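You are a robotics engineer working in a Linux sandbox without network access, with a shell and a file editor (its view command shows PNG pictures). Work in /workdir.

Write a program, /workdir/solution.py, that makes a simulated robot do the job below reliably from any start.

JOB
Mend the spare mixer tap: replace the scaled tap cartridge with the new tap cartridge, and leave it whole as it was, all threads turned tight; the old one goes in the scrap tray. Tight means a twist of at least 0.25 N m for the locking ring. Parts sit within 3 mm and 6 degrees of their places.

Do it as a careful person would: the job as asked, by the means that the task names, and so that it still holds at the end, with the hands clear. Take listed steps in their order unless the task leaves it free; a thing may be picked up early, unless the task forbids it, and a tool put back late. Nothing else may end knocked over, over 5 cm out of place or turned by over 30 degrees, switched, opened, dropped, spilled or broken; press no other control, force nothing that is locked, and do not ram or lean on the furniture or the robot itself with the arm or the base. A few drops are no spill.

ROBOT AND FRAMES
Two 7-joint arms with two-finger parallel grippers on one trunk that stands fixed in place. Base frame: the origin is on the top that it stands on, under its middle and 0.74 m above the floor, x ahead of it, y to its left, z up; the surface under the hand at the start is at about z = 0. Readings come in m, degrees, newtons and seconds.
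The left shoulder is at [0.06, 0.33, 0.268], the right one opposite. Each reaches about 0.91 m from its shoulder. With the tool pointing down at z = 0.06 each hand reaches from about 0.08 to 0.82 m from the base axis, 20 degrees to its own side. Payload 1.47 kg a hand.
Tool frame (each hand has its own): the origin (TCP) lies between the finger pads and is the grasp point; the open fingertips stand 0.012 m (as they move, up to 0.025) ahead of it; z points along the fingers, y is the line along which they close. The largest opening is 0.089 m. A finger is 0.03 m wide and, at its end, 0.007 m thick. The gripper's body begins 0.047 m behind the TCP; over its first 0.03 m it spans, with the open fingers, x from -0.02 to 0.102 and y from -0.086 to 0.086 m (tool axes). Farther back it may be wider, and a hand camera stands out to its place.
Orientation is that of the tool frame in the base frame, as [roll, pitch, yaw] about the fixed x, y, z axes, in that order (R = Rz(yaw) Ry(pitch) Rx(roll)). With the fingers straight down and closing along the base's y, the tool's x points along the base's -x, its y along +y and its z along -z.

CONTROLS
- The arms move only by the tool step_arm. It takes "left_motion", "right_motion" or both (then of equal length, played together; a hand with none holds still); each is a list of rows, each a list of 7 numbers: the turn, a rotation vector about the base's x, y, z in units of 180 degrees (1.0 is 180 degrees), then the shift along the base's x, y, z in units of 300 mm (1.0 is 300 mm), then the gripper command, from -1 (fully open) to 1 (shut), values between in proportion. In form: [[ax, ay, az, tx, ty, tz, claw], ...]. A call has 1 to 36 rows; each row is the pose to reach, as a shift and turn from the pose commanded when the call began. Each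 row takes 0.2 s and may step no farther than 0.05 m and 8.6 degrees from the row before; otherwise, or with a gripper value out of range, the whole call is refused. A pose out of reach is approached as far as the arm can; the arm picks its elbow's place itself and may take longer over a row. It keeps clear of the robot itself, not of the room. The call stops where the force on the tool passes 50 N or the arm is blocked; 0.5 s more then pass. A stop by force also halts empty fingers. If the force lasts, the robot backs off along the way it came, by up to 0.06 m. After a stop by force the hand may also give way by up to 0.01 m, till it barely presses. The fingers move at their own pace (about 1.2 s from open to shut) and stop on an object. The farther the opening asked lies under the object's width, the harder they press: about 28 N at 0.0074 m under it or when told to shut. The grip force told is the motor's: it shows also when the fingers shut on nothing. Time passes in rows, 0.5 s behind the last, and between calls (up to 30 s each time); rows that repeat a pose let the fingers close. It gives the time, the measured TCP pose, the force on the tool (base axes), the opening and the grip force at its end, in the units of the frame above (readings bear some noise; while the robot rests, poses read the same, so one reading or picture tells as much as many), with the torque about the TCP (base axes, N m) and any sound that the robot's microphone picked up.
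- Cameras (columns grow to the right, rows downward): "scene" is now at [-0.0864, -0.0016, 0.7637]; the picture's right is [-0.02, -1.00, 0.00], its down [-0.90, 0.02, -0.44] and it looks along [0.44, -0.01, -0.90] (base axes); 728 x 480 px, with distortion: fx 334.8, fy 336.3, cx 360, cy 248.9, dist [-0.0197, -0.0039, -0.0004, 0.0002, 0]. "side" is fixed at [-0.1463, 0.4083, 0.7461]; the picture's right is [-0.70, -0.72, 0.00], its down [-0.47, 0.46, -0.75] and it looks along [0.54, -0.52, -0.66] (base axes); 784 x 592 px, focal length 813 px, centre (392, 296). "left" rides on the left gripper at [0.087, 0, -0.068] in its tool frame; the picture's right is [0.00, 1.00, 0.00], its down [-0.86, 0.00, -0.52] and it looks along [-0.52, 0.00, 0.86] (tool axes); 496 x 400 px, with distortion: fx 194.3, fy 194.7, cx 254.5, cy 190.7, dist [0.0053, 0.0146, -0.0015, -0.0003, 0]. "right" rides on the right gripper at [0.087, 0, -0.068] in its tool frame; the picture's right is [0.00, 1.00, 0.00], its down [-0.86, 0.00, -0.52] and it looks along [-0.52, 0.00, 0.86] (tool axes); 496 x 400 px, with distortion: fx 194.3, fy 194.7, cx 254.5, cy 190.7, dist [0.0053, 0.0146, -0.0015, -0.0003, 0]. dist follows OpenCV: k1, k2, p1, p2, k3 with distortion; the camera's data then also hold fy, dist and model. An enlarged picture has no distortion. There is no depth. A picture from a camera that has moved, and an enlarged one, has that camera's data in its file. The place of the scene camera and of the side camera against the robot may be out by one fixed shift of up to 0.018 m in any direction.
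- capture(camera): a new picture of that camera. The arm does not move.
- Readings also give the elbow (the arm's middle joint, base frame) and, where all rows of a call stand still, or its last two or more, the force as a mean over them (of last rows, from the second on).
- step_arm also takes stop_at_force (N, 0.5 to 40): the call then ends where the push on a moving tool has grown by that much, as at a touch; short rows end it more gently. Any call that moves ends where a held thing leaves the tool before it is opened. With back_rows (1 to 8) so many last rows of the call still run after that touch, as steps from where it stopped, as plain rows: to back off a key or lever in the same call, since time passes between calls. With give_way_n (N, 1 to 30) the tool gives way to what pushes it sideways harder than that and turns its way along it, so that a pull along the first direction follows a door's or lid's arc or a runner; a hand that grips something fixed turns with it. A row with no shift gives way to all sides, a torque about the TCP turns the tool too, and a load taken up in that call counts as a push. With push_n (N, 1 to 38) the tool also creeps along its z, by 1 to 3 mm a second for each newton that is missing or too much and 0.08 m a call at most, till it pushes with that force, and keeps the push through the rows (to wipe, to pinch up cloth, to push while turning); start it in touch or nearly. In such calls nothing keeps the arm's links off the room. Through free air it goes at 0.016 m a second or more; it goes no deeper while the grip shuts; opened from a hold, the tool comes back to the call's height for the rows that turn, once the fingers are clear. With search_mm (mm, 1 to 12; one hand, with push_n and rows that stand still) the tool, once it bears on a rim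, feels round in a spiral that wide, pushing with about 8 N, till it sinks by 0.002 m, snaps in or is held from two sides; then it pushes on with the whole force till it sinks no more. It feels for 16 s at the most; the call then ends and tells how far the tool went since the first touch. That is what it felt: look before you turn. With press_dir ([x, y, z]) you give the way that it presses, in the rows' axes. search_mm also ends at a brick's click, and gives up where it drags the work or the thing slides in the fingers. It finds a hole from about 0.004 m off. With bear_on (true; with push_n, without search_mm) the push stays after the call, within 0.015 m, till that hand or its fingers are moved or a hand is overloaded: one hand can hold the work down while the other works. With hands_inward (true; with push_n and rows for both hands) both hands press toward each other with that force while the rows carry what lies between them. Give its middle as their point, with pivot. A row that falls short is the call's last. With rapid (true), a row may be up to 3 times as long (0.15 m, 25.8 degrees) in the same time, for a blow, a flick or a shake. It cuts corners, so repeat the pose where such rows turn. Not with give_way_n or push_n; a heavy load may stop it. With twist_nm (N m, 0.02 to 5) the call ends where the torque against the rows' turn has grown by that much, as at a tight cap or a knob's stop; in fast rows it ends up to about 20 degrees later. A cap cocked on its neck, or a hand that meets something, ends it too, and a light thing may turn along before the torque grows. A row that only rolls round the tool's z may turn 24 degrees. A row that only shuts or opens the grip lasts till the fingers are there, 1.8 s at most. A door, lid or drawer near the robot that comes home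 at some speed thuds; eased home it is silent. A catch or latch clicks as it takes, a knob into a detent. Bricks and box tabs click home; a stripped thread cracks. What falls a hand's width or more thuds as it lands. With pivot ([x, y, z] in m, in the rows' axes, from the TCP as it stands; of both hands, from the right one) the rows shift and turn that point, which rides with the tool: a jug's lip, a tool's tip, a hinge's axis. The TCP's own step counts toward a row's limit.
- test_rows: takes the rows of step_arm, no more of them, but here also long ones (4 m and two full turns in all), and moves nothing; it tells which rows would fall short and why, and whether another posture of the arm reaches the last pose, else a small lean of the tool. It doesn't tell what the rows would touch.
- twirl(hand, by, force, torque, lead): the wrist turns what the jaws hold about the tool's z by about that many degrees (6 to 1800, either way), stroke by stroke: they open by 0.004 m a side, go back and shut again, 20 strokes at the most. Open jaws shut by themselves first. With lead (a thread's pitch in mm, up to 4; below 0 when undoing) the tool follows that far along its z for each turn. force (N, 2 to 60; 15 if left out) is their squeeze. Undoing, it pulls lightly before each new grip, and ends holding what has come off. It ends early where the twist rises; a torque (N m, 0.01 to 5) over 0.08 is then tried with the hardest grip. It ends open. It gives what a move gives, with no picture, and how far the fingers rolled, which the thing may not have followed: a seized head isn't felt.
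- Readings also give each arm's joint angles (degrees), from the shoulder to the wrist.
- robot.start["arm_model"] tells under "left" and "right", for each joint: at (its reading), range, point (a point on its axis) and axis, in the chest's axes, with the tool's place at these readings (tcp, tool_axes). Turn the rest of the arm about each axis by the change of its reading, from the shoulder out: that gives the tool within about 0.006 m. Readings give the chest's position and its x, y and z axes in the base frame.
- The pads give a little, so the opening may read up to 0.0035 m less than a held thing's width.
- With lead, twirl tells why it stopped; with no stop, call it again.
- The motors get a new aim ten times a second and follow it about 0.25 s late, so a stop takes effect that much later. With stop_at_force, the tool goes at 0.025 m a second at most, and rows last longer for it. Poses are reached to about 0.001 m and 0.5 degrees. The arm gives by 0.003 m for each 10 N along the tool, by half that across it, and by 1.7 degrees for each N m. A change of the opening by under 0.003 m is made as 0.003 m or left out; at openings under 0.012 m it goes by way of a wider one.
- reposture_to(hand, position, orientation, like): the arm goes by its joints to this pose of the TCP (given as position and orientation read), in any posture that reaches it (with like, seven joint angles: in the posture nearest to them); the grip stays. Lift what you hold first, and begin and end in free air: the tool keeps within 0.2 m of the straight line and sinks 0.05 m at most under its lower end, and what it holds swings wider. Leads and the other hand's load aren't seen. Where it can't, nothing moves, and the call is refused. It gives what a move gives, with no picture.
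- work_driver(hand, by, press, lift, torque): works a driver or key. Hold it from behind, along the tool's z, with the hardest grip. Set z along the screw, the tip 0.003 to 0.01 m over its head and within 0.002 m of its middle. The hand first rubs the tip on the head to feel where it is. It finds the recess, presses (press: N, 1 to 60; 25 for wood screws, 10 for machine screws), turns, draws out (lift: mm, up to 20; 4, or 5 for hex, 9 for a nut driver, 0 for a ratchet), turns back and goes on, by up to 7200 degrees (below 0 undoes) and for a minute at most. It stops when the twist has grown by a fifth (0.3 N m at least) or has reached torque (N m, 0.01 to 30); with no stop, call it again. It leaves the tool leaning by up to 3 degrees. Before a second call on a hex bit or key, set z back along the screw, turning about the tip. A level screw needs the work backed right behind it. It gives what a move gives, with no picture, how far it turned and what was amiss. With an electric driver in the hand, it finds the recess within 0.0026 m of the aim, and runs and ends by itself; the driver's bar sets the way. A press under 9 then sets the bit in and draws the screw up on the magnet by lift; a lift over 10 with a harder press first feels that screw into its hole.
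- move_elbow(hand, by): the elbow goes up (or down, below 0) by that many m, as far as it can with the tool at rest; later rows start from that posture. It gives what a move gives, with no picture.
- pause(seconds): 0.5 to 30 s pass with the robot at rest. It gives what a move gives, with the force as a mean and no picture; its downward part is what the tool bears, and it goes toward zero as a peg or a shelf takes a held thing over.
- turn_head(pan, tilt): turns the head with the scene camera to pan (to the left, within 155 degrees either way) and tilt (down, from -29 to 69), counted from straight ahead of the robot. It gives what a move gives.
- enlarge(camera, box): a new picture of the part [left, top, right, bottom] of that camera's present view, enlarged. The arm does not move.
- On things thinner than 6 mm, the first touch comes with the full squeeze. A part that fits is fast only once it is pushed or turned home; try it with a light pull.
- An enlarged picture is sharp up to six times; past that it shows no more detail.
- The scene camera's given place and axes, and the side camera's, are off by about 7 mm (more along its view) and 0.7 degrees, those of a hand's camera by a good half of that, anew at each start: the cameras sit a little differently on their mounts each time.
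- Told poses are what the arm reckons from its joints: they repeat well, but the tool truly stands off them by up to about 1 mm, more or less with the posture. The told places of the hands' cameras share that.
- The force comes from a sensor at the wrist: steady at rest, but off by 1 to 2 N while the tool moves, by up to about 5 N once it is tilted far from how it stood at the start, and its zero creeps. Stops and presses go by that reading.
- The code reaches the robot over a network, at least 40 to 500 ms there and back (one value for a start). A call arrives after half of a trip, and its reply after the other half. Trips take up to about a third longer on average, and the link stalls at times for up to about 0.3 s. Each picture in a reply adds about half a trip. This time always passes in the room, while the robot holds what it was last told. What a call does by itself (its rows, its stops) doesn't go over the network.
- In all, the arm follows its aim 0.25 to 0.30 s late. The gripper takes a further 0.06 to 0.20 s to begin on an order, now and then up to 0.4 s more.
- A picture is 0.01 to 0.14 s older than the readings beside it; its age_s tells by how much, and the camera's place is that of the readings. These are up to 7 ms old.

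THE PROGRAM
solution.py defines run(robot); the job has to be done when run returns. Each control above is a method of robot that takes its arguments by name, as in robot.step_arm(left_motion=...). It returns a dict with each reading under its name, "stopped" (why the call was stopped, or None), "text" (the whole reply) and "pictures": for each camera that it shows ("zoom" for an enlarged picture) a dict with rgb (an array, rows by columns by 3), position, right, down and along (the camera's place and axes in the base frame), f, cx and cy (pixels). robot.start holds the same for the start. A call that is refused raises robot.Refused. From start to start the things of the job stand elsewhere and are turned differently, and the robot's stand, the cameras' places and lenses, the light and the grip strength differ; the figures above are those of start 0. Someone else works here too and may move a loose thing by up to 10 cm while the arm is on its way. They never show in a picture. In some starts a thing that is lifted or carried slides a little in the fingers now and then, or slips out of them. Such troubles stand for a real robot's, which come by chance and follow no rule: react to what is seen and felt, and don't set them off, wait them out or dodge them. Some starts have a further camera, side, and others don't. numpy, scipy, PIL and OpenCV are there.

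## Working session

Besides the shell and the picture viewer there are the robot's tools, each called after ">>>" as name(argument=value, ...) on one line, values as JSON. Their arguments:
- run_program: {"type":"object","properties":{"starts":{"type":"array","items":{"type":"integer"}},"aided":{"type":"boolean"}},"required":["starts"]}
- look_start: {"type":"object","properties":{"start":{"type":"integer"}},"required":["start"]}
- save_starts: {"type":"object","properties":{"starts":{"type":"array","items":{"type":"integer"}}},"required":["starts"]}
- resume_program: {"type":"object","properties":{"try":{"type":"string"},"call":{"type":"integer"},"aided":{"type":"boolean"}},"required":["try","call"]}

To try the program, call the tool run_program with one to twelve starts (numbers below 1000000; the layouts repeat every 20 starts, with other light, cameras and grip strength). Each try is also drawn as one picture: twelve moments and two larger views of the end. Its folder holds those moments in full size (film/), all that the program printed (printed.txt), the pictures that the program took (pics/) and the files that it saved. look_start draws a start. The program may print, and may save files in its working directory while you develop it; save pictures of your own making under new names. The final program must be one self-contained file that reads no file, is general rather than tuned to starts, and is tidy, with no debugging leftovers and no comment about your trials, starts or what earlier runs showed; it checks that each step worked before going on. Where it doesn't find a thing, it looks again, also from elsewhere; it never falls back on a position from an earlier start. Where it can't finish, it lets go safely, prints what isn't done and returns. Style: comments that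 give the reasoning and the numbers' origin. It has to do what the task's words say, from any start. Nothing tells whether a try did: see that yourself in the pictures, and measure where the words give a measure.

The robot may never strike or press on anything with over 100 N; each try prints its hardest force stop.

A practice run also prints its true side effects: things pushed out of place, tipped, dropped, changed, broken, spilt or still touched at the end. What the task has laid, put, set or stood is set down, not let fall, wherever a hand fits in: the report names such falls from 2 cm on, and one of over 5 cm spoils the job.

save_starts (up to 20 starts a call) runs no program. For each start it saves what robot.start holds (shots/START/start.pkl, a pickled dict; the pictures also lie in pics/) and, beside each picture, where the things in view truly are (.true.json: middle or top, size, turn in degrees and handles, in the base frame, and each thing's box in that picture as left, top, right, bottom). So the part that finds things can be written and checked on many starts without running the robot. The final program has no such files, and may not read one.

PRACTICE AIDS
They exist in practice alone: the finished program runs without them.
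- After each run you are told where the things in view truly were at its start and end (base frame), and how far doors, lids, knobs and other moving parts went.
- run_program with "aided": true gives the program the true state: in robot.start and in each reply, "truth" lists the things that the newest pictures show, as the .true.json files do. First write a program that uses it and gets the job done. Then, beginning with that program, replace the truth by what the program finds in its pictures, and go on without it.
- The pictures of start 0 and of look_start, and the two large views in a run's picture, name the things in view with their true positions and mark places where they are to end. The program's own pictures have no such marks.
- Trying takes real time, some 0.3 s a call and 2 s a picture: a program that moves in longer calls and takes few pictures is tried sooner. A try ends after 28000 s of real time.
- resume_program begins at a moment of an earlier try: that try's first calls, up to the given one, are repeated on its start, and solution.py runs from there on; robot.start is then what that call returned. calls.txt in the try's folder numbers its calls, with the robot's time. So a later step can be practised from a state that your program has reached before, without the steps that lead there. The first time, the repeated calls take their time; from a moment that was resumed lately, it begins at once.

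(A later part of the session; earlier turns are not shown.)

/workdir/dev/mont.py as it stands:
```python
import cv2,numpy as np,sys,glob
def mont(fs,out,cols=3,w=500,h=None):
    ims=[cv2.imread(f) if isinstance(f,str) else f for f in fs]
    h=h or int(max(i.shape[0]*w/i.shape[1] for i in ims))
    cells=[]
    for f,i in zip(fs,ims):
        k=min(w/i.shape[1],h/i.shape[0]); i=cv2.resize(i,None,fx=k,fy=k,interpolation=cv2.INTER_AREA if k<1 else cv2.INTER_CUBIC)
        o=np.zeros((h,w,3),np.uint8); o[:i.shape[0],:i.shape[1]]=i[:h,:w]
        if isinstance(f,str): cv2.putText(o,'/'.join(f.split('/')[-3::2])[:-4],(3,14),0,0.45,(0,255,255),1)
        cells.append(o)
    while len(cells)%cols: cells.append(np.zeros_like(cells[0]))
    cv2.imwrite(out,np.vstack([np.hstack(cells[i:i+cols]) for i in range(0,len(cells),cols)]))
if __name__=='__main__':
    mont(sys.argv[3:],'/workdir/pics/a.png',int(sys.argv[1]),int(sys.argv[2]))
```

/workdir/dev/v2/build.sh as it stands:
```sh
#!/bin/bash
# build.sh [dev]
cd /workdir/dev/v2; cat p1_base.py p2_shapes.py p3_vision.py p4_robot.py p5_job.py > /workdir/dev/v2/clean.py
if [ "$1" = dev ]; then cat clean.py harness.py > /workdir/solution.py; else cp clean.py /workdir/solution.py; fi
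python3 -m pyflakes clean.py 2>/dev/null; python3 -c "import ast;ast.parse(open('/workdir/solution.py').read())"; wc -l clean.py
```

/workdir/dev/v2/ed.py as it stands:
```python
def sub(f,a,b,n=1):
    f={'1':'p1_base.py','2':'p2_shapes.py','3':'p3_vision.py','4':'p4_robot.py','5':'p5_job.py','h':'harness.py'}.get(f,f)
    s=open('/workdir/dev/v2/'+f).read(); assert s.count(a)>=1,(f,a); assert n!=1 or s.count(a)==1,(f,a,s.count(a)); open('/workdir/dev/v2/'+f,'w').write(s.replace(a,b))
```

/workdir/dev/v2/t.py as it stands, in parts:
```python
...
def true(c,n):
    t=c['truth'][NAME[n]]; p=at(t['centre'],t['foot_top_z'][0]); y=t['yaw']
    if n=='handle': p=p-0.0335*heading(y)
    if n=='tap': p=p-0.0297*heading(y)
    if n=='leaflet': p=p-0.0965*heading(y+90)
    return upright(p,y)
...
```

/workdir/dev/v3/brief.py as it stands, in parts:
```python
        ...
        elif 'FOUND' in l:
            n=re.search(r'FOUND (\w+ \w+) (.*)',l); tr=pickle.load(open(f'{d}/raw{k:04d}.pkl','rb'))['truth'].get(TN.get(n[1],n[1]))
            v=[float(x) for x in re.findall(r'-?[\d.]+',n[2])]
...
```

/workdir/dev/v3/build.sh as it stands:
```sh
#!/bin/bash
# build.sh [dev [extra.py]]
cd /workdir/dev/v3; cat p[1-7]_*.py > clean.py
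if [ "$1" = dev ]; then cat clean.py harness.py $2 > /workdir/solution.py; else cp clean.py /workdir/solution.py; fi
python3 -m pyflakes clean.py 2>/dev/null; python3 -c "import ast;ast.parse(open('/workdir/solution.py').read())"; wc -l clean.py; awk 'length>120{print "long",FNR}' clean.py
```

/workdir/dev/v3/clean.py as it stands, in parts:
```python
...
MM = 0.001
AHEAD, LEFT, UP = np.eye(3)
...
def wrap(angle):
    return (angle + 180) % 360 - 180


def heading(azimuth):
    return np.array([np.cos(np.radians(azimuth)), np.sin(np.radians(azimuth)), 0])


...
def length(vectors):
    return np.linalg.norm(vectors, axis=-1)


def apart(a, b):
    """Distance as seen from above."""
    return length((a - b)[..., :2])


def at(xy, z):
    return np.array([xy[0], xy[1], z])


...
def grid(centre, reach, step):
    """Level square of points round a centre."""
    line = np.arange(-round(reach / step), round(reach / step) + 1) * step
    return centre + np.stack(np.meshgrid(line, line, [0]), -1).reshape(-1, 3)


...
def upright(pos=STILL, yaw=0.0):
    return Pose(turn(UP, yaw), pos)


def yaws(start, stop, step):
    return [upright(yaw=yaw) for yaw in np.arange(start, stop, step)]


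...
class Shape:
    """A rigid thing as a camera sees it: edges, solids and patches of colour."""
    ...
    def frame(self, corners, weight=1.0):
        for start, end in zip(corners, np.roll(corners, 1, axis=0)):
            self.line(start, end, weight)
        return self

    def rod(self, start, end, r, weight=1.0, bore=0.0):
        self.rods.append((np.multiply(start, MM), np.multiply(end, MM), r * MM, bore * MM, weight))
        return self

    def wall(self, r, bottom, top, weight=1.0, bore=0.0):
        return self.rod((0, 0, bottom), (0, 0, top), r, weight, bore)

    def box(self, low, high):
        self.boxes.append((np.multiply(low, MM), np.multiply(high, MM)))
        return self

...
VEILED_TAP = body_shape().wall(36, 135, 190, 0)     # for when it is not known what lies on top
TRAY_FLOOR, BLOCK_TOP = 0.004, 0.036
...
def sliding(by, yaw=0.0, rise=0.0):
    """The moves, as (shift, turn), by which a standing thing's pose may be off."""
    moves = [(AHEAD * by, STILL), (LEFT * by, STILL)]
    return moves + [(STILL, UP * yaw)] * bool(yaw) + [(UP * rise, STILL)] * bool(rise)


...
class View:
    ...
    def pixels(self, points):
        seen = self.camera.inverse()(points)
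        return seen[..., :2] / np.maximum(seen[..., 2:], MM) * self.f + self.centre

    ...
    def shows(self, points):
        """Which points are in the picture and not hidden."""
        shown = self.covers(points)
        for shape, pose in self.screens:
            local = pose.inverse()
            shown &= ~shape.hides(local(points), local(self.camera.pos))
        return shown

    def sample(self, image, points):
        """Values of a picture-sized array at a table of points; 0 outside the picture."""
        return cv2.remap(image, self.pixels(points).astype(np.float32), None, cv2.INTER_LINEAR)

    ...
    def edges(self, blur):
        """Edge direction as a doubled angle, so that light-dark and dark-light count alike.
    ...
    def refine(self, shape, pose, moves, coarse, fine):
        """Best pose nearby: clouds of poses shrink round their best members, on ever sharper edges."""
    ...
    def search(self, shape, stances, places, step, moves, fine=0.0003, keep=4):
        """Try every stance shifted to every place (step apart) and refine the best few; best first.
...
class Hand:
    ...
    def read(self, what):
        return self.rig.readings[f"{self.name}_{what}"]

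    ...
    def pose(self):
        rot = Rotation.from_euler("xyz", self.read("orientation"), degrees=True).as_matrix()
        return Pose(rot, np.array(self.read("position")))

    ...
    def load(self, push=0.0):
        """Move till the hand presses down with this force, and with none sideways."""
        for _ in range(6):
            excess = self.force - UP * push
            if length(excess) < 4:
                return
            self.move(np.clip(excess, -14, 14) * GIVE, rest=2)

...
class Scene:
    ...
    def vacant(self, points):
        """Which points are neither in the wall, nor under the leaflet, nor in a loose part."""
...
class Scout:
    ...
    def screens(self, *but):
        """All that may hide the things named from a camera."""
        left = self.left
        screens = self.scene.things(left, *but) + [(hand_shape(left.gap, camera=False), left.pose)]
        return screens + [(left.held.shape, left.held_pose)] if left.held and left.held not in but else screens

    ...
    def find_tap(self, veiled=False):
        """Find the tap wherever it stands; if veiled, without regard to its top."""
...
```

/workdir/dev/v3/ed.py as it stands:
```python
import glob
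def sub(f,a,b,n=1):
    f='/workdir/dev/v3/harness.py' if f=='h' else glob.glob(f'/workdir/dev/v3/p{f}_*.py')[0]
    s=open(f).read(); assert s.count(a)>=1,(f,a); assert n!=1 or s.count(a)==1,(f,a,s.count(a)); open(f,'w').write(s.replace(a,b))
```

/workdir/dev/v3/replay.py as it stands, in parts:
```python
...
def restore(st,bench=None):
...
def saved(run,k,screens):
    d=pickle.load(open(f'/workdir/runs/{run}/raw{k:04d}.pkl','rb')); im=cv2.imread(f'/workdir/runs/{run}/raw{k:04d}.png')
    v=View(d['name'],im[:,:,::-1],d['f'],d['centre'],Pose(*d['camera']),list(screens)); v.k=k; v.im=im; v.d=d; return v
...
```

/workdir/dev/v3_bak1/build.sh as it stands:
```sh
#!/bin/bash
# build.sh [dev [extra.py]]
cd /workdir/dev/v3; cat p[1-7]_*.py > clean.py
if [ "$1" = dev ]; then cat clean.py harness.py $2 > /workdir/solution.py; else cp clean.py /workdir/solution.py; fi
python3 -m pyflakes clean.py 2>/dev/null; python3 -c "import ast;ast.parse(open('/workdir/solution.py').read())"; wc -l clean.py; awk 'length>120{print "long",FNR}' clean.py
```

View /workdir/pics/a.png

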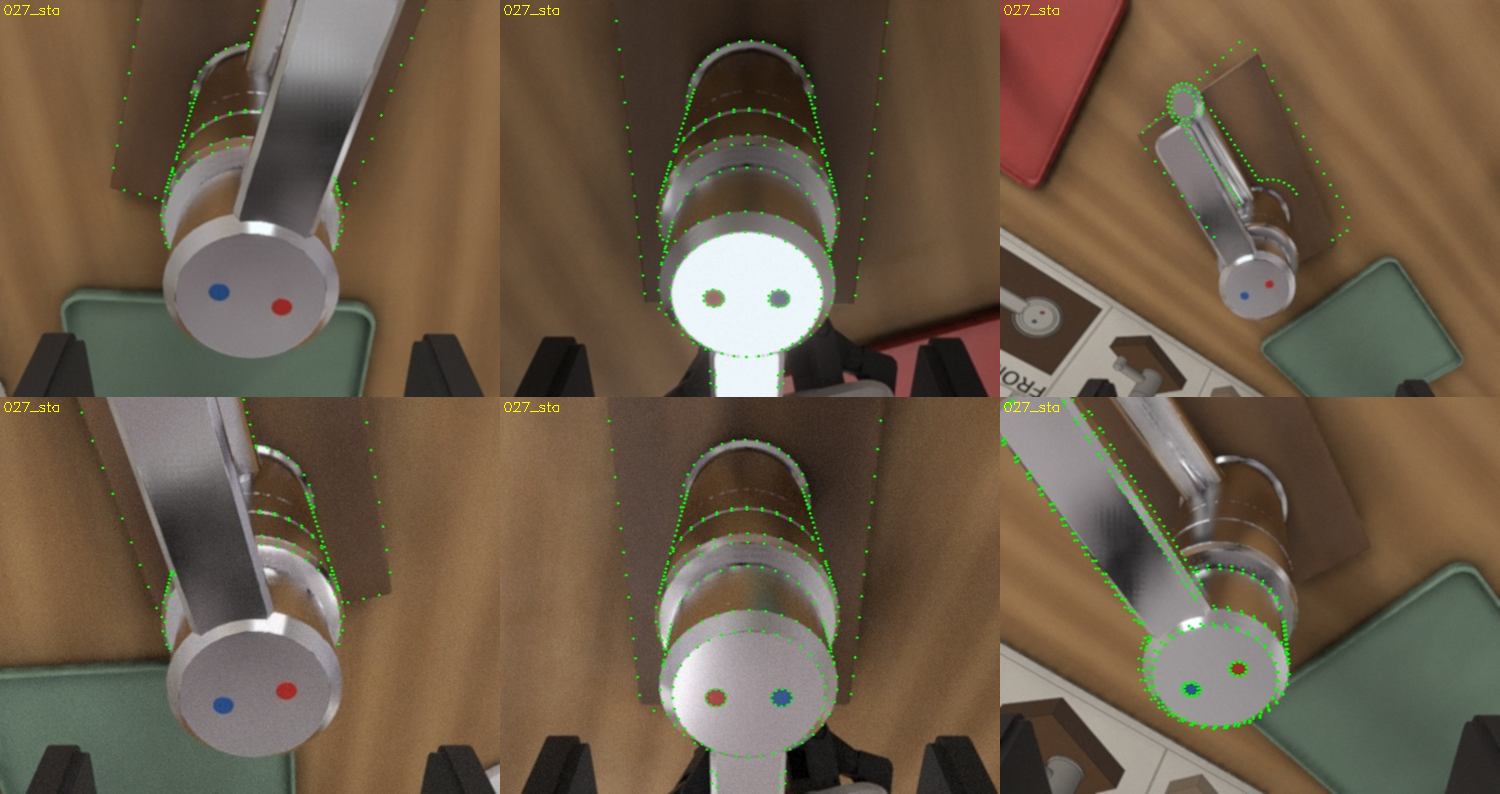

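```bash
cd /workdir/runs; grep -n -B12 -A32 '!! 161' 027_start40/log.txt | grep -v '^[0-9]*. *\. ' | cut -c1-200; echo; grep -n -B16 -A40 '!! 272' 027_start48/log.txt | cut -c1-220
```

```text
262-  156 hold_tap()
263-  156 grip_on_tap(scaled cartridge)
264-    156 l.choose([24],Room)
267-      -> <(245.8,86.0,177.0|30.2,180.0) w=24 use=0 c=0.00>
269-    160 measure_on_tap(scaled cartridge)
270-      160 measure_tap()
271-        ~ v0161 search <(245.1,85.8,0.0|-89.8,0.0) s=0.57> 2nd 0.19 0.2s
272-        -> View (245.1,85.8,0.0|-89.8,0.0)
273-      ~ v0161 search <(245.1,85.8,112.1|-89.8,0.0) s=0.28> 2nd 0.00 0.2s
274:      !! 161 Mishap: the scaled cartridge is not on the tap | at (246.6,86.7,250.3|30.1,179.6) gap 0.0422
275-161 regroup(scaled cartridge)
277-  162 l.get_clear()
278-  162 let_tap_go()
288-  171 r.get_clear()
289-  171 find_part(scaled cartridge,[0.247, 0.087, 0.249])
290-    171 find_tap()
291-      171 seek(tap,Shape,[11],[0.245, 0.086, 0.0],0.27,0.006)
295-        ~ v0176 search <(248.7,83.6,0.0|-92.2,0.0) s=0.43> 2nd 0.26 1.3s
296-        ~ v0177 refine <(244.3,84.5,0.0|-89.5,0.0) s=0.50>
297-        -> (244.3,84.5,0.0|-89.5,0.0)
298-      ->  (244.3,84.5,0.0|-89.5,0.0)
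301-    180 examine_tap(scaled cartridge)
302-      ~ v0181 search <(245.5,84.8,113.4|4.1,0.7) s=0.59> 2nd 0.34 1.9s
303-      ~ v0181 search <(245.4,84.7,112.5|-89.5,0.0) s=0.56> 2nd 0.19 0.2s
304-      -> [<(245.4,84.7,112.5|-89.5,0.0) s=0.56>,True]
305-    ->  FOUND scaled cartridge fitted
306-181 scrap(scaled cartridge)

419-265 put_on(locking ring)
420-  265 fetch(locking ring)
421-    265 pick_up(locking ring)
422-      265 let_tap_go()
423-      265 l.choose([192],Room,0.065)
424-        . 267 l (481.7,398.1,250.2|-0.1,179.8) F=[-0.6, -0.1, 0.3] T=-0.01 g=0.0656 t=428.6 q=[-32, -9, 21, 123, 4, 66, -12]
425-        -> <(481.6,399.0,24.5|-0.0,180.0) w=48 use=0 c=0.00>
426-      . 268 l (481.4,399.9,89.2|-0.1,179.8) F=[-0.6, 0.3, 0.6] T=-0.01 g=0.0656 t=431.6 q=[-30, 5, 21, 137, -3, 39, -8]
427-      268 measure_loose(locking ring)
428-        ~ v0269 search <(481.6,398.9,0.0|90.0,0.0) s=0.63> 2nd 0.05 0.1s
429-        -> (481.6,398.9,0.0|90.0,0.0)
430-      269 l.close_on(locking ring,(481.6,398.9,0.0|90.0,0.0),<(481.6,398.9,24.5|-0.0,180.0) w=48 use=0 c=0.00>)
431-        . 270 l (481.7,398.8,90.3|0.4,179.7) F=[-0.2, 0.1, 0.1] T=-0.01 g=0.0656 t=432.9 q=[-30, 5, 21, 137, -3, 39, -6]
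432-        . 271 l (481.4,398.8,89.4|-0.1,179.8) F=[-0.6, -0.1, 0.6] T=-0.01 g=0.0656 t=433.9 q=[-30, 5, 21, 137, -2, 39, -8]
433-        . 272 l (481.9,399.3,38.0|-0.1,179.9) F=[-0.4, -0.7, 2.0] T=-0.01 g=0.0656 t=437.0 q=[-32, 13, 22, 138, -10, 30, -2]
434-        # 272 step_arm ["stopped in row 13 (left hand): the force on the tool changed by as much as was asked; the commanded pose now lies on the row's line, as far along as t"]
435:        !! 272 Mishap: the left hand met something on its way | at (481.9,399.3,38.0|-0.1,179.9) gap 0.0656
436-272 regroup(locking ring)
437-  . 273 l (481.8,399.5,38.0|-0.1,179.9) F=[0.5, -0.7, 2.0] T=-0.03 g=0.0656 t=439.5 q=[-32, 13, 22, 138, -9, 30, -3]
438-  273 l.get_clear()
439-    . 274 l (481.3,399.3,102.7|-0.1,179.8) F=[0.0, 0.0, 0.3] T=-0.01 g=0.0656 t=440.9 q=[-33, 3, 24, 136, -2, 41, -8]
440-    . 275 l (481.5,399.3,250.1|-0.1,179.8) F=[-0.3, 0.2, 0.3] T=-0.01 g=0.0656 t=442.9 q=[-32, -9, 21, 123, 4, 66, -13]
441-  275 let_tap_go()
442-  275 r.get_clear()
443-  275 find_part(locking ring,[0.482, 0.399, 0.0])
444-    . 277 l (481.4,399.0,299.7|-90.7,179.9) F=[-0.1, 0.2, 0.4] T=-0.01 g=0.0887 t=446.0 q=[-23, -10, 13, 116, 2, 74, -102]
445-    . 278 l (481.5,398.9,299.8|-90.7,179.9) F=[-0.1, 0.3, 0.4] T=-0.01 g=0.0887 t=447.1 q=[-23, -10, 13, 116, 2, 74, -102]
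446-    ~ v0279 search <(472.7,453.2,0.0|-3.7,0.0) s=0.58> 2nd 0.46 1.3s
447-    279 examine(locking ring,(472.7,453.2,0.0|-3.7,0.0))
448-      ~ v0280 search <(472.4,454.7,1.2|-36.8,0.6) s=0.66> 2nd 0.63 0.8s
449-      ~ v0280 search <(472.2,454.9,0.0|-37.5,0.0) s=0.66> 2nd 0.08 0.1s
450-      -> <(472.2,454.9,0.0|-37.5,0.0) s=0.66>
451-    ->  FOUND locking ring (472.2,454.9,0.0|-37.5,0.0)
452-280 put_on(locking ring)
453-  280 fetch(locking ring)
454-    280 pick_up(locking ring)
455-      280 let_tap_go()
456-      280 l.choose([192],Room,0.065)
457-        . 282 l (472.6,454.6,249.6|22.5,180.0) F=[-0.4, 0.3, 0.4] T=-0.01 g=0.0656 t=454.6 q=[-37, -9, 19, 122, 3, 66, 3]
458-        -> <(472.2,454.9,24.5|22.5,180.0) w=48 use=0 c=0.00>
459-      . 283 l (471.4,454.8,90.3|22.4,180.0) F=[-0.4, -0.1, 0.6] T=-0.01 g=0.0656 t=456.8 q=[-35, 6, 18, 136, -3, 39, 8]
460-      283 measure_loose(locking ring)
461-        ~ v0284 search <(471.8,455.2,0.0|-37.5,0.0) s=0.65> 2nd 0.10 0.1s
462-        -> (471.8,455.2,0.0|-37.5,0.0)
463-      284 l.close_on(locking ring,(471.8,455.2,0.0|-37.5,0.0),<(471.8,455.2,24.5|22.5,180.0) w=48 use=0 c=0.00>)
464-        . 285 l (472.6,454.8,89.6|22.4,180.0) F=[-0.1, 0.2, 0.2] T=-0.01 g=0.0656 t=458.0 q=[-35, 6, 18, 136, -3, 39, 8]
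465-        . 286 l (471.5,456.0,89.6|22.9,180.0) F=[-0.1, 0.2, 0.1] T=-0.01 g=0.0656 t=459.0 q=[-35, 6, 18, 136, -3, 39, 8]
466-        . 287 l (471.5,454.8,89.4|22.4,180.0) F=[-0.3, 0.2, 0.3] T=-0.01 g=0.0656 t=460.0 q=[-35, 6, 18, 136, -3, 39, 8]
467-        . 288 l (472.2,455.5,23.8|22.4,180.0) F=[-0.5, -0.1, 0.4] T=-0.01 g=0.0656 t=463.2 q=[-36, 16, 18, 137, -11, 28, 13]
468-        . 289 l (472.2,455.3,25.0|22.7,179.9) F=[-0.2, 0.2, 0.2] T=-0.01 g=0.0656 t=464.2 q=[-36, 16, 18, 137, -10, 28, 13]
469-        . 290 l (472.1,455.4,24.9|22.7,179.9) F=[-0.1, -0.3, 0.4] T=0.00 g=0.0476 t=466.1 q=[-36, 16, 18, 137, -10, 28, 13]
470-      . 291 l (472.1,455.2,250.2|22.7,180.0) F=[-0.3, 0.1, -0.5] T=0.00 g=0.0476 t=469.9 q=[-37, -9, 19, 122, 3, 66, 3]
471-  291 let_tap_go()
472-  291 bring(locking ring)
473-    . 293 l (201.0,105.3,249.2|68.5,179.7) F=[-0.4, -0.2, -0.9] T=0.00 g=0.0476 t=474.3 q=[-13, -72, 45, 145, 42, 97, 79]
474-    . 294 l (201.7,105.3,250.0|68.5,179.8) F=[0.3, 0.0, -0.4] T=0.00 g=0.0476 t=475.2 q=[-13, -72, 45, 145, 42, 97, 79]
475-    294 measure_tap()
```

```bash
cd /workdir/runs; for s in 40 41 42 43 44 45 46 47 48 49 50 51; do echo "== $s"; grep -E -A5 ' measure_on_tap' 027_start$s/log.txt | grep -E 'measure_on_tap|~ v' | awk '/measure_on_tap/{n=$2 $3; c=0; next} {c++; if(c==2) print n, $0}' | sed -E 's/measure_on_tap\((.{6}).*v0([0-9]+).*,([0-9.]+)\|.*s=([0-9.]+).*/\1 \3:\4/' | tr '\n' ';' ; echo; done
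```

```text
== 40
taphan 165.9:0.71;domeco 134.6:0.79;lockin 136.7:0.59;scaled 112.1:0.28;scaled 112.1:0.54;newcar 113.5:0.61;lockin 137.4:0.55;domeco 133.1:0.67;
== 41
taphan 166.3:0.51;domeco 134.8:0.76;lockin 136.9:0.58;scaled 112.6:0.59;newcar 113.0:0.64;lockin 137.2:0.50;domeco 133.6:0.74;
== 42
taphan 166.2:0.64;domeco 134.3:0.92;lockin 137.1:0.57;scaled 112.2:0.51;newcar 113.1:0.49;lockin 136.4:0.55;domeco 133.7:0.78;taphan 166.1:0.86;
== 43
taphan 165.9:0.64;domeco 134.5:0.71;lockin 136.9:0.63;scaled 112.1:0.51;newcar 111.9:0.73;lockin 137.1:0.57;domeco 134.4:0.75;taphan 165.8:0.50;
== 44
taphan 166.0:0.82;domeco 134.4:0.78;lockin 137.0:0.61;scaled 112.5:0.58;newcar 113.0:0.46;lockin 136.3:0.39;domeco 133.3:0.64;taphan 166.1:0.87;taphan 166.2:0.85;taphan 166.3:0.87;
== 45
taphan 165.8:0.66;domeco 134.3:0.87;lockin 137.1:0.60;scaled 111.5:0.54;newcar 110.5:0.65;lockin 136.5:0.57;domeco 134.3:0.64;taphan 166.1:0.87;taphan 166.1:0.86;
== 46
taphan 166.0:0.77;domeco 134.5:0.85;lockin 137.2:0.62;scaled 111.8:0.51;newcar 112.6:0.74;lockin 136.8:0.59;domeco 134.1:0.74;taphan 166.1:0.81;
== 47
taphan 166.1:0.65;domeco 134.8:0.74;lockin 136.9:0.60;scaled 112.0:0.49;newcar 112.0:0.62;lockin 137.3:0.57;domeco 134.2:0.67;taphan 165.9:0.82;taphan 166.1:0.81;
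== 48
taphan 166.3:0.67;domeco 134.8:0.74;lockin 137.0:0.57;scaled 112.4:0.48;newcar 113.1:0.65;lockin 136.6:0.48;domeco 134.4:0.67;taphan 166.3:0.76;taphan 166.7:0.79;
== 49
taphan 166.7:0.68;domeco 134.4:0.76;lockin 136.8:0.58;scaled 112.7:0.42;newcar 113.3:0.43;lockin 136.9:0.52;domeco 133.4:0.70;taphan 166.3:0.78;taphan 166.3:0.78;
== 50
taphan 165.9:0.80;domeco 134.4:0.86;lockin 136.9:0.61;lockin 143.1:0.60;scaled 111.9:0.54;newcar 111.8:0.63;lockin 137.0:0.62;domeco 134.4:0.76;taphan 165.8:0.80;taphan 166.0:0.82;
== 51
taphan 165.8:0.57;domeco 134.1:0.89;lockin 136.9:0.60;scaled 111.6:0.59;newcar 110.7:0.67;lockin 136.5:0.50;domeco 134.5:0.70;taphan 166.0:0.91;
```

```bash
cd /workdir/runs; python3 /workdir/dev/mont.py 2 740 027_start40/v0161.jpg 027_start40/v0195.jpg 027_start41/v0474.jpg 027_start41/raw0475.png; cat /workdir/dev/v3/replay.py /workdir/dev/v3/tv.py
```

```text
# replay.py run [run...] [-m methods] [-k first last]: redo the measurements of a run on its saved views
import re,sys
exec(open('/workdir/dev/v3/mock.py').read().split("if __name__")[0])
G=globals(); NAMES={p.name:p for p in (HANDLE,DOME,RING,OLD,NEW)}
TN={HANDLE:'tap handle',DOME:'dome cover',RING:'locking ring',OLD:'scaled tap cartridge',NEW:'new tap cartridge'}
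def restore(st,bench=None):
    rb=Fake(); _J.clear(); job=rb.job=Job(rb); sc=job.scene
    sc.tap=P(st['tap']); sc.fitted=[G[n] for n in st['fitted']]; sc.loose={G[n]:P(t) for n,t in st['loose'].items()}; sc.around={G[n]:P(t) for n,t in st['around'].items()}
    job.bench=st.get('bench'); job.way_out=[P(p) for p in st['way_out']]; job.scout.eyes.fix=P(st['fix'])
    for a,d in zip(sc.arms,st['arms']):
        rb.r[a.name+'_orientation']=Rotation.from_matrix(d['pose'][0]).as_euler('xyz',degrees=True).tolist(); rb.r[a.name+'_position']=list(d['pose'][1]); rb.r[a.name+'_finger_gap']=d['gap']; rb.r[a.name+'_joint angles']=d['q']
        a.asked_gap=d['asked']; a.held=G.get(d['held']); a.in_hand=P(d['in_hand']); a.grip=d['grip'] and Grip(P(d['grip'][0]),*d['grip'][1:])
    job.rig.readings=rb.r
    return job
def saved(run,k,screens):
    d=pickle.load(open(f'/workdir/runs/{run}/raw{k:04d}.pkl','rb')); im=cv2.imread(f'/workdir/runs/{run}/raw{k:04d}.png')
    v=View(d['name'],im[:,:,::-1],d['f'],d['centre'],Pose(*d['camera']),list(screens)); v.k=k; v.im=im; v.d=d; return v
_best=[None]; _dr=_draw
def _draw(v,shape,m,tag): _best[0]=m; _dr(v,shape,m,tag)
if __name__=='__main__':
    a=sys.argv[1:]; M='measure_tap measure_on_tap measure_loose measure_in_hand examine examine_tap measure_spout'.split(); K=(0,9999)
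    if '-k' in a: i=a.index('-k'); K=(int(a[i+1]),int(a[i+2])); a=a[:i]+a[i+3:]
    if '-m' in a: i=a.index('-m'); M=a[i+1].split(','); a=a[:i]+a[i+2:]
    for run in a:
        L=open(f'/workdir/runs/{run}/log.txt').read().split('\n')
        for i,l in enumerate(L):
            m=re.match(r'( *)(\d+) (\w+)\((.*)\)$',l)
            if not m or m[3] not in M or not K[0]<=int(m[2])<=K[1]: continue
            if m[3]=='measure_tap' and re.search('measure_on_tap|examine_tap',L[i-1]): continue
            sub=[]
            for x in L[i+1:]:
                if not x.startswith(m[1]+' '): break
                sub.append(x)
            vs=[x for x in sub if '~ v' in x]
            if not vs: continue
            k=int(re.search(r'~ v(\d+)',vs[0])[1]); old=re.findall(r'<(.*?)>',vs[-1])[0]
            d=pickle.load(open(f'/workdir/runs/{run}/raw{k:04d}.pkl','rb')); job=restore(d['state']); s=job.scout
            for n in list(vars(s)):
                if n.startswith('measure'): delattr(s,n)
            s.zoom=lambda point,size,*but: saved(run,k,s.screens(*but)); job.left.hover=lambda *a: True
            part=NAMES.get(m[4].split(',')[0]); args=[part] if part else []
            if m[3]=='examine': args.append(np.array(eval(m[4].split(',',1)[1])))
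            t=time.time(); part=part or (job.left.held if m[3]=='measure_in_hand' else None)
            try: r=getattr(s,m[3])(*args)
            except Mishap as e: r=None
            if isinstance(r,tuple) and not isinstance(r,Match): r=r[0]
            sc=r.score if isinstance(r,Match) else _best[0].score
            pose=r.pose if isinstance(r,Match) else r if isinstance(r,Pose) else None if part else job.scene.tap
            tr=d['truth'].get(TN.get(part)); err=''
            if tr and pose:
                c=np.array([33.5,0,15.5])*MM if part is HANDLE else UP*part.height/2
                err=f"err {np.round((pose(c)-tr['centre'])*1000,1).tolist()} tilt {pose.tilt-tr.get('tilt',0):.1f}"
            print(run[-7:],k,m[3],part.name if part else '',f'| old {old} | new {_fmt(pose)} s={sc:.2f} | {err} {time.time()-t:.1f}s',flush=True)
exec(open('/workdir/dev/v3/replay.py').read().split("if __name__=='__main__':\n    a=")[0])
import glob
def tt(d):
    t=d['truth']['spare mixer tap']; return upright(at(np.array(t['centre'])-0.03*heading(t['yaw']),0),t['yaw'])
for run in sys.argv[1:]:
    L=open(f'/workdir/runs/{run}/log.txt').read().split('\n'); n=0
    for i,l in enumerate(L):
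        if 'find_tap()' in l and 'find_part' in L[i-1] and n<1:
            ks=[]
            for x in L[i+1:i+60]:
                m=re.search(r'~ v(\d+) (\w+)',x)
                if m and int(m[1]) not in ks: ks.append(int(m[1]))
                if len(ks)==2: break
            if len(ks)<2: continue
            n+=1; d=pickle.load(open(f'/workdir/runs/{run}/raw{ks[0]:04d}.pkl','rb')); job=restore(d['state']); s=job.scout; tap=job.scene.tap; T=tt(d)
            v=saved(run,ks[0],s.screens('tap')); pl=grid(at(tap.pos,0),0.17,0.006); pl=pl[job.scene.vacant(pl)]; t=time.time()
            H=v.search(VEILED_TAP,yaws(tap.yaw-40,tap.yaw+41,8),pl,0.006,sliding(0.003,5),0.0015,8)
            z=saved(run,ks[1],s.screens('tap')); m=z.refine(VEILED_TAP,H[0].pose,sliding(0.002,2.5),0.002,0.0012)
            oth=[h.score for h in H if apart(h.pose.pos,T.pos)>0.015]+[0]
            print(run[4:],ks,L[i-1].split('(')[1][:8],f'wide {H[0].score:.2f} other {oth[0]:.2f} | zoom {m.score:.2f} err {np.round((m.pose.pos-T.pos)[:2]*1000,1)} yaw {wrap(m.pose.yaw-T.yaw):.1f} | old pose err {apart(tap.pos,T.pos)*1000:.1f} {time.time()-t:.1f}s',flush=True)
```

View /workdir/pics/a.png

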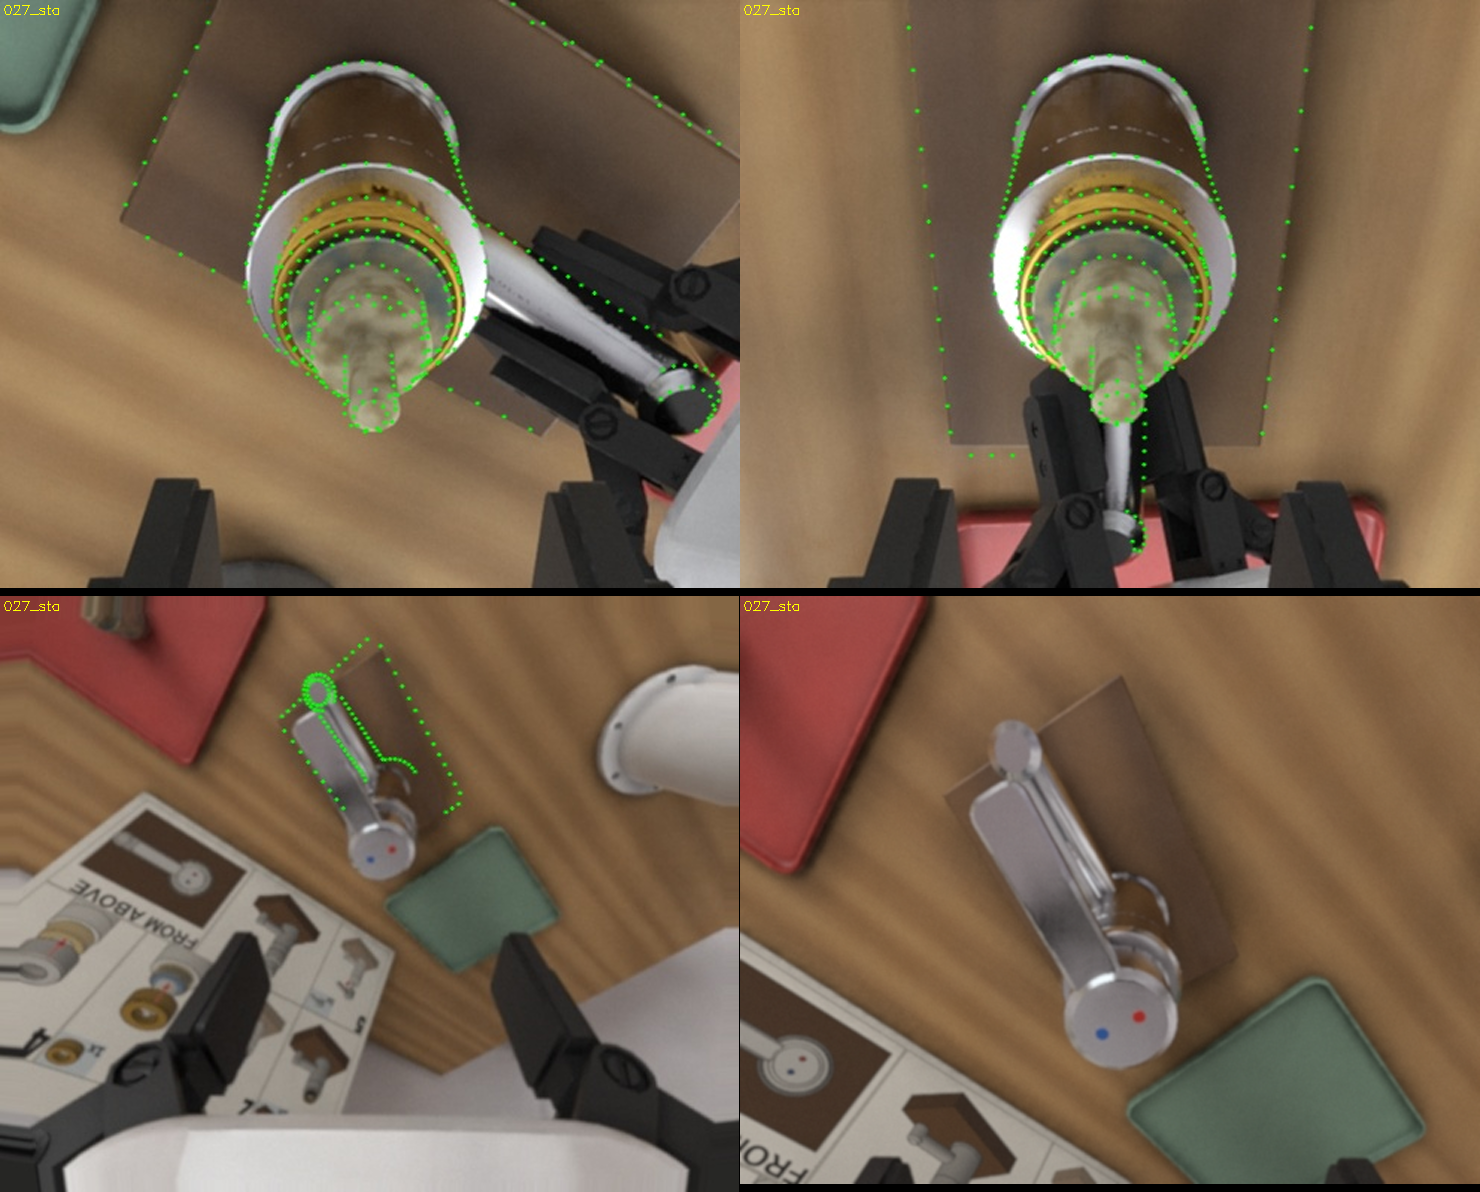

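```bash
cd /workdir; ls shots | head -30; python3 - <<'E'
import json,glob
for f in sorted(glob.glob('/workdir/shots/*/pics/*scene.true.json'))[:20]:
    d=json.load(open(f)); d=d if isinstance(d,list) else d.get('things',d)
    for t in d:
        if t['name']=='spare mixer tap': print(f.split('/')[3],t.get('size'),t.get('centre'))
E
```

```text
0
1
10
11
12
13
14
15
16
17
18
19
2
3
4
5
6
7
8
9
0 [0.18, 0.12, 0.148] [0.246, 0.057, 0.074]
1 [0.18, 0.12, 0.148] [0.292, 0.102, 0.074]
10 [0.18, 0.12, 0.148] [0.351, -0.065, 0.074]
11 [0.18, 0.12, 0.148] [0.168, 0.056, 0.074]
12 [0.18, 0.12, 0.148] [0.173, 0.06, 0.074]
13 [0.18, 0.12, 0.148] [0.234, 0.003, 0.074]
14 [0.18, 0.12, 0.148] [0.335, -0.008, 0.074]
15 [0.18, 0.12, 0.148] [0.192, 0.059, 0.074]
16 [0.18, 0.12, 0.148] [0.332, 0.056, 0.074]
17 [0.18, 0.12, 0.148] [0.272, -0.056, 0.074]
18 [0.18, 0.12, 0.148] [0.267, 0.063, 0.074]
19 [0.18, 0.12, 0.148] [0.267, 0.038, 0.074]
2 [0.18, 0.12, 0.148] [0.26, 0.052, 0.074]
3 [0.18, 0.12, 0.148] [0.322, 0.151, 0.074]
4 [0.18, 0.12, 0.148] [0.315, -0.009, 0.074]
5 [0.18, 0.12, 0.148] [0.261, 0.042, 0.074]
6 [0.18, 0.12, 0.148] [0.406, 0.09, 0.074]
7 [0.18, 0.12, 0.148] [0.298, -0.06, 0.074]
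8 [0.18, 0.12, 0.148] [0.263, 0.054, 0.074]
9 [0.18, 0.12, 0.148] [0.305, 0.041, 0.074]
```

```bash
cd /workdir/dev/v3 && cat > tb.py <<'E'
exec(open('/workdir/dev/v3/replay.py').read().split("if __name__=='__main__':\n    a=")[0])
import glob
offs=np.arange(-5,5.1,0.5); zs=np.arange(30,41,1.0)
acc={k:np.zeros((len(zs),len(offs))) for k in('back','front','left','right')}
n=0
for d in sorted(glob.glob('/workdir/runs/027_start*')):
    run=d.split('/')[-1]; L=open(d+'/log.txt').read().split('\n')
    for i,l in enumerate(L):
        if re.search(r' measure_(spout|tap)\(',l):
            m=re.search(r'~ v(\d+) \w+ <\((.*?),(.*?),(.*?)\|(.*?),.*s=([\d.]+)',L[i+1])
            if not m or float(m[6])<0.4: continue
            k=int(m[1]); pose=upright(np.array([float(m[2]),float(m[3]),0])*MM,float(m[5]))
            st=pickle.load(open(f'{d}/raw{k:04d}.pkl','rb')); job=restore(st['state']); job.scene.tap=pose
            sc=job.scout.screens('tap'); sh=Shape().wall(28,37,200,0).rod((27,0,78),(112,0,94),13)
            v=saved(run,k,sc+[(sh,pose)]); E=v.edges(0.0005*v.f/length(v.camera.pos-pose.pos)); n+=1
            for name,(a,b,o) in dict(back=((-60,-55),(-60,55),(-1,0)),front=((120,-55),(120,55),(1,0)),left=((-55,60),(115,60),(0,1)),right=((-55,-60),(115,-60),(0,-1))).items():
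                P=np.linspace(np.r_[a,36],np.r_[b,36],30)*MM; ok=v.shows(pose(P))
                if ok.sum()<3: continue
                s=v.pixels(pose(P[-1]))-v.pixels(pose(P[0])); an=2*np.arctan2(s[1],s[0]); w=-np.array([np.cos(an),np.sin(an)])
                for iz,z in enumerate(zs):
                    Q=P[ok][None]+(offs[:,None,None]*np.r_[o,0]+UP*(z-36))*MM
                    acc[name][iz]+=(v.sample(E,pose(Q))@w).sum(1)
np.set_printoptions(linewidth=200,precision=0,suppress=True)
print(n)
for k,a in acc.items():
    iz,io=np.unravel_index(a.argmax(),a.shape); print(k,'z',zs[iz],'off',offs[io],a.max().round(),'at model',a[6,10].round()); print([ (z,offs[r.argmax()],round(r.max())) for z,r in zip(zs,a)])
E
python3 tb.py 2>&1 | sed 's/np.float64//g'
```

```text
Traceback (most recent call last):
  File "/workdir/dev/v3/tb.py", line 13, in <module>
    st=pickle.load(open(f'{d}/raw{k:04d}.pkl','rb')); job=restore(st['state']); job.scene.tap=pose
                                                          ~~~~~~~^^^^^^^^^^^^^
  File "<string>", line 8, in restore
TypeError: 'numpy.ndarray' object is not callable
```

```bash
cd /workdir/dev/v3 && sed -i 's/P=np.linspace/PP=np.linspace/; s/pose(P))/pose(PP))/; s/pose(P\[-1\])/pose(PP[-1])/; s/pose(P\[0\])/pose(PP[0])/; s/Q=P\[ok\]/Q=PP[ok]/' tb.py && python3 tb.py 2>&1 | sed 's/np.float64//g'
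```

```text
157
back z 38.0 off 0.0 1257.0 at model 1073.0
[((30.0), (1.5), 654), ((31.0), (1.5), 708), ((32.0), (1.0), 751), ((33.0), (1.0), 820), ((34.0), (1.0), 859), ((35.0), (0.5), 937), ((36.0), (0.0), 1073), ((37.0), (0.0), 1248), ((38.0), (0.0), 1257), ((39.0), (-0.5), 1199), ((40.0), (-1.0), 1068)]
front z 37.0 off -5.0 381.0 at model 32.0
[((30.0), (-4.5), 208), ((31.0), (-4.5), 209), ((32.0), (-4.5), 211), ((33.0), (-5.0), 214), ((34.0), (-5.0), 239), ((35.0), (-5.0), 289), ((36.0), (-5.0), 341), ((37.0), (-5.0), 381), ((38.0), (-5.0), 372), ((39.0), (-5.0), 290), ((40.0), (-5.0), 207)]
left z 37.0 off 0.0 1276.0 at model 1231.0
[((30.0), (1.0), 942), ((31.0), (1.0), 990), ((32.0), (1.0), 1016), ((33.0), (0.5), 1076), ((34.0), (0.5), 1119), ((35.0), (0.5), 1171), ((36.0), (0.0), 1231), ((37.0), (0.0), 1276), ((38.0), (-0.5), 1263), ((39.0), (-0.5), 1258), ((40.0), (-1.0), 1199)]
right z 40.0 off -1.5 1229.0 at model 1219.0
[((30.0), (1.5), 801), ((31.0), (1.5), 888), ((32.0), (1.5), 967), ((33.0), (1.0), 1077), ((34.0), (0.5), 1126), ((35.0), (0.5), 1192), ((36.0), (0.0), 1219), ((37.0), (-0.5), 1215), ((38.0), (-1.0), 1216), ((39.0), (-1.5), 1210), ((40.0), (-1.5), 1229)]
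```

```bash
cd /workdir/dev/v3 && sed -i 's/front=((120,-55),(120,55),(1,0))/front=((114,-55),(114,55),(1,0))/; s/zs=np.arange(30,41,1.0)/zs=np.arange(35,40.1,0.5)/' tb.py && python3 tb.py 2>&1 | sed 's/np.float64//g'
```

```text
157
back z 37.5 off 0.0 1276.0 at model 1257.0
[((35.0), (0.5), 937), ((35.5), (0.5), 990), ((36.0), (0.0), 1073), ((36.5), (0.0), 1174), ((37.0), (0.0), 1248), ((37.5), (0.0), 1276), ((38.0), (0.0), 1257), ((38.5), (-0.5), 1200), ((39.0), (-0.5), 1199), ((39.5), (-0.5), 1152), ((40.0), (-1.0), 1068)]
front z 39.5 off -1.0 458.0 at model 354.0
[((35.0), (1.0), 328), ((35.5), (1.0), 363), ((36.0), (1.0), 393), ((36.5), (1.0), 419), ((37.0), (1.0), 435), ((37.5), (1.0), 437), ((38.0), (0.5), 429), ((38.5), (0.5), 424), ((39.0), (-1.0), 437), ((39.5), (-1.0), 458), ((40.0), (-1.0), 457)]
left z 37.0 off 0.0 1276.0 at model 1224.0
[((35.0), (0.5), 1171), ((35.5), (0.0), 1187), ((36.0), (0.0), 1231), ((36.5), (0.0), 1266), ((37.0), (0.0), 1276), ((37.5), (0.0), 1260), ((38.0), (-0.5), 1263), ((38.5), (-0.5), 1273), ((39.0), (-0.5), 1258), ((39.5), (-0.5), 1218), ((40.0), (-1.0), 1199)]
right z 39.5 off -1.5 1235.0 at model 954.0
[((35.0), (0.5), 1192), ((35.5), (0.0), 1181), ((36.0), (0.0), 1219), ((36.5), (0.0), 1206), ((37.0), (-0.5), 1215), ((37.5), (-0.5), 1221), ((38.0), (-1.0), 1216), ((38.5), (-1.0), 1231), ((39.0), (-1.5), 1210), ((39.5), (-1.5), 1235), ((40.0), (-1.5), 1229)]
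```

```bash
cd /workdir/dev/v3 && cp -r ../v3 ../v3_bak2 && cat > e1.py <<'E'
from ed import sub
sub('2','''    shape = Shape().box((-60, -60, 0), (120, 60, 36))''','''    shape = Shape().box((-60, -60, 0), (115, 60, 37))''')
sub('2','''    for z, weight in ((36, 1.0), (0, 0.4)):
        shape.frame([(-60, -60, z), (120, -60, z), (120, 60, z), (-60, 60, z)], weight)
    shape.wall(27.5, 36, 132.3, 0.7)''','''    for z, weight in ((37, 1.0), (0, 0.4)):
        shape.frame([(-60, -60, z), (115, -60, z), (115, 60, z), (-60, 60, z)], weight)
    shape.wall(27.5, 37, 132.3, 0.7)''')
sub('2','TRAY_FLOOR, BLOCK_TOP = 0.004, 0.036','TRAY_FLOOR, BLOCK_TOP = 0.004, 0.037')
sub('5','''(np.abs(local[..., 0] - 0.03) < 0.09) & (np.abs(local[..., 1]) < 0.06)''','''(local[..., 0] > -0.06) & (local[..., 0] < 0.115) & (np.abs(local[..., 1]) < 0.06)''')
E
python3 e1.py && ./build.sh dev && cat > tv.py <<'E'
exec(open('/workdir/dev/v3/replay.py').read().split("if __name__=='__main__':\n    a=")[0])
import glob
def tt(d):
    t=d['truth'].get('spare mixer tap')
    return upright(at(np.array(t['centre'])-0.03*heading(t['yaw']),0),t['yaw']) if t else P(d['state']['tap'])
for run in sys.argv[1:]:
    L=open(f'/workdir/runs/{run}/log.txt').read().split('\n'); n=0
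    for i,l in enumerate(L):
        if 'find_tap()' in l and 'find_part' in L[i-1] and n<2:
            ks=[]
            for x in L[i+1:i+60]:
                m=re.search(r'~ v(\d+) (\w+)',x)
                if m and int(m[1]) not in ks: ks.append(int(m[1]))
                if len(ks)==2: break
            if len(ks)<2: continue
            n+=1; d=pickle.load(open(f'/workdir/runs/{run}/raw{ks[0]:04d}.pkl','rb')); job=restore(d['state']); s=job.scout; tap=job.scene.tap; T=tt(d)
            v=saved(run,ks[0],s.screens('tap')); pl=grid(at(tap.pos,0),0.17,0.006); pl=pl[job.scene.vacant(pl)]; t=time.time()
            H=v.search(VEILED_TAP,yaws(tap.yaw-40,tap.yaw+41,8),pl,0.006,sliding(0.003,5),0.0015,8)
            z=saved(run,ks[1],s.screens('tap')); out=''
            for h in H[:3]:
                m=z.refine(VEILED_TAP,h.pose,sliding(0.002,2.5),0.002,0.0012)
                out+=f' | {h.score:.2f}>{m.score:.2f} {apart(m.pose.pos,T.pos)*1000:.1f}mm {wrap(m.pose.yaw-T.yaw):.1f}'
            print(run[4:],ks,L[i-1].split('(')[1][:8],out,f'{time.time()-t:.1f}s',flush=True)
E
cd /workdir/runs; R=$(ls -d 027_*); cd /workdir/dev/v3; python3 tv.py $R
```

```text
1999 clean.py
start40 [176, 177] scaled c  | 0.44>0.54 1.6mm 0.3 | 0.44>0.53 1.6mm 0.3 | 0.26>0.27 13.9mm -2.3 1.7s
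start40 [513, 514] tap hand  | 0.40>0.49 0.8mm 0.2 | 0.40>0.49 0.8mm 0.2 | 0.40>0.49 0.8mm 0.2 1.6s
start41 [474, 475] tap hand  | 0.37>0.45 1.6mm -0.3 | 0.36>0.45 1.6mm -0.3 | 0.36>0.44 3.9mm -2.1 1.6s
start44 [460, 461] tap hand  | 0.52>0.57 1.6mm -0.2 | 0.47>0.57 1.6mm -0.1 | 0.29>0.33 14.3mm -3.1 1.4s
start44 [520, 521] tap hand  | 0.52>0.57 0.8mm 0.1 | 0.52>0.56 0.8mm 0.1 | 0.50>0.57 0.9mm -0.0 1.4s
start45 [486, 487] tap hand  | 0.48>0.57 0.7mm 0.5 | 0.48>0.57 0.7mm 0.4 | 0.22>0.21 23.9mm 0.9 1.6s
start47 [435, 436] tap hand  | 0.39>0.48 1.0mm 0.5 | 0.39>0.48 1.1mm 0.6 | 0.24>0.24 65.1mm -9.4 1.6s
start47 [449, 450] tap hand  | 0.38>0.50 0.8mm 0.5 | 0.38>0.50 0.8mm 0.5 | 0.23>0.26 66.4mm -9.4 1.7s
start48 [465, 466] tap hand  | 0.43>0.49 1.6mm 0.2 | 0.43>0.52 1.5mm 0.6 | 0.43>0.52 1.5mm 0.6 1.6s
start48 [479, 480] tap hand  | 0.43>0.50 4.2mm 2.7 | 0.43>0.50 4.2mm 2.8 | 0.42>0.50 4.2mm 2.7 1.6s
start49 [456, 457] tap hand  | 0.48>0.57 1.2mm -0.2 | 0.48>0.57 1.2mm -0.2 | 0.48>0.57 1.2mm -0.2 1.7s
start49 [470, 471] tap hand  | 0.51>0.60 1.8mm -1.0 | 0.32>0.31 17.4mm -3.3 | 0.32>0.30 17.5mm -3.4 1.7s
start50 [161, 162] locking   | 0.57>0.66 0.9mm 0.2 | 0.57>0.65 1.0mm 0.2 | 0.32>0.30 15.2mm -1.8 1.6s
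start50 [507, 508] tap hand  | 0.51>0.59 1.5mm 0.0 | 0.51>0.59 1.5mm 0.1 | 0.30>0.28 16.0mm -2.5 1.5s
```

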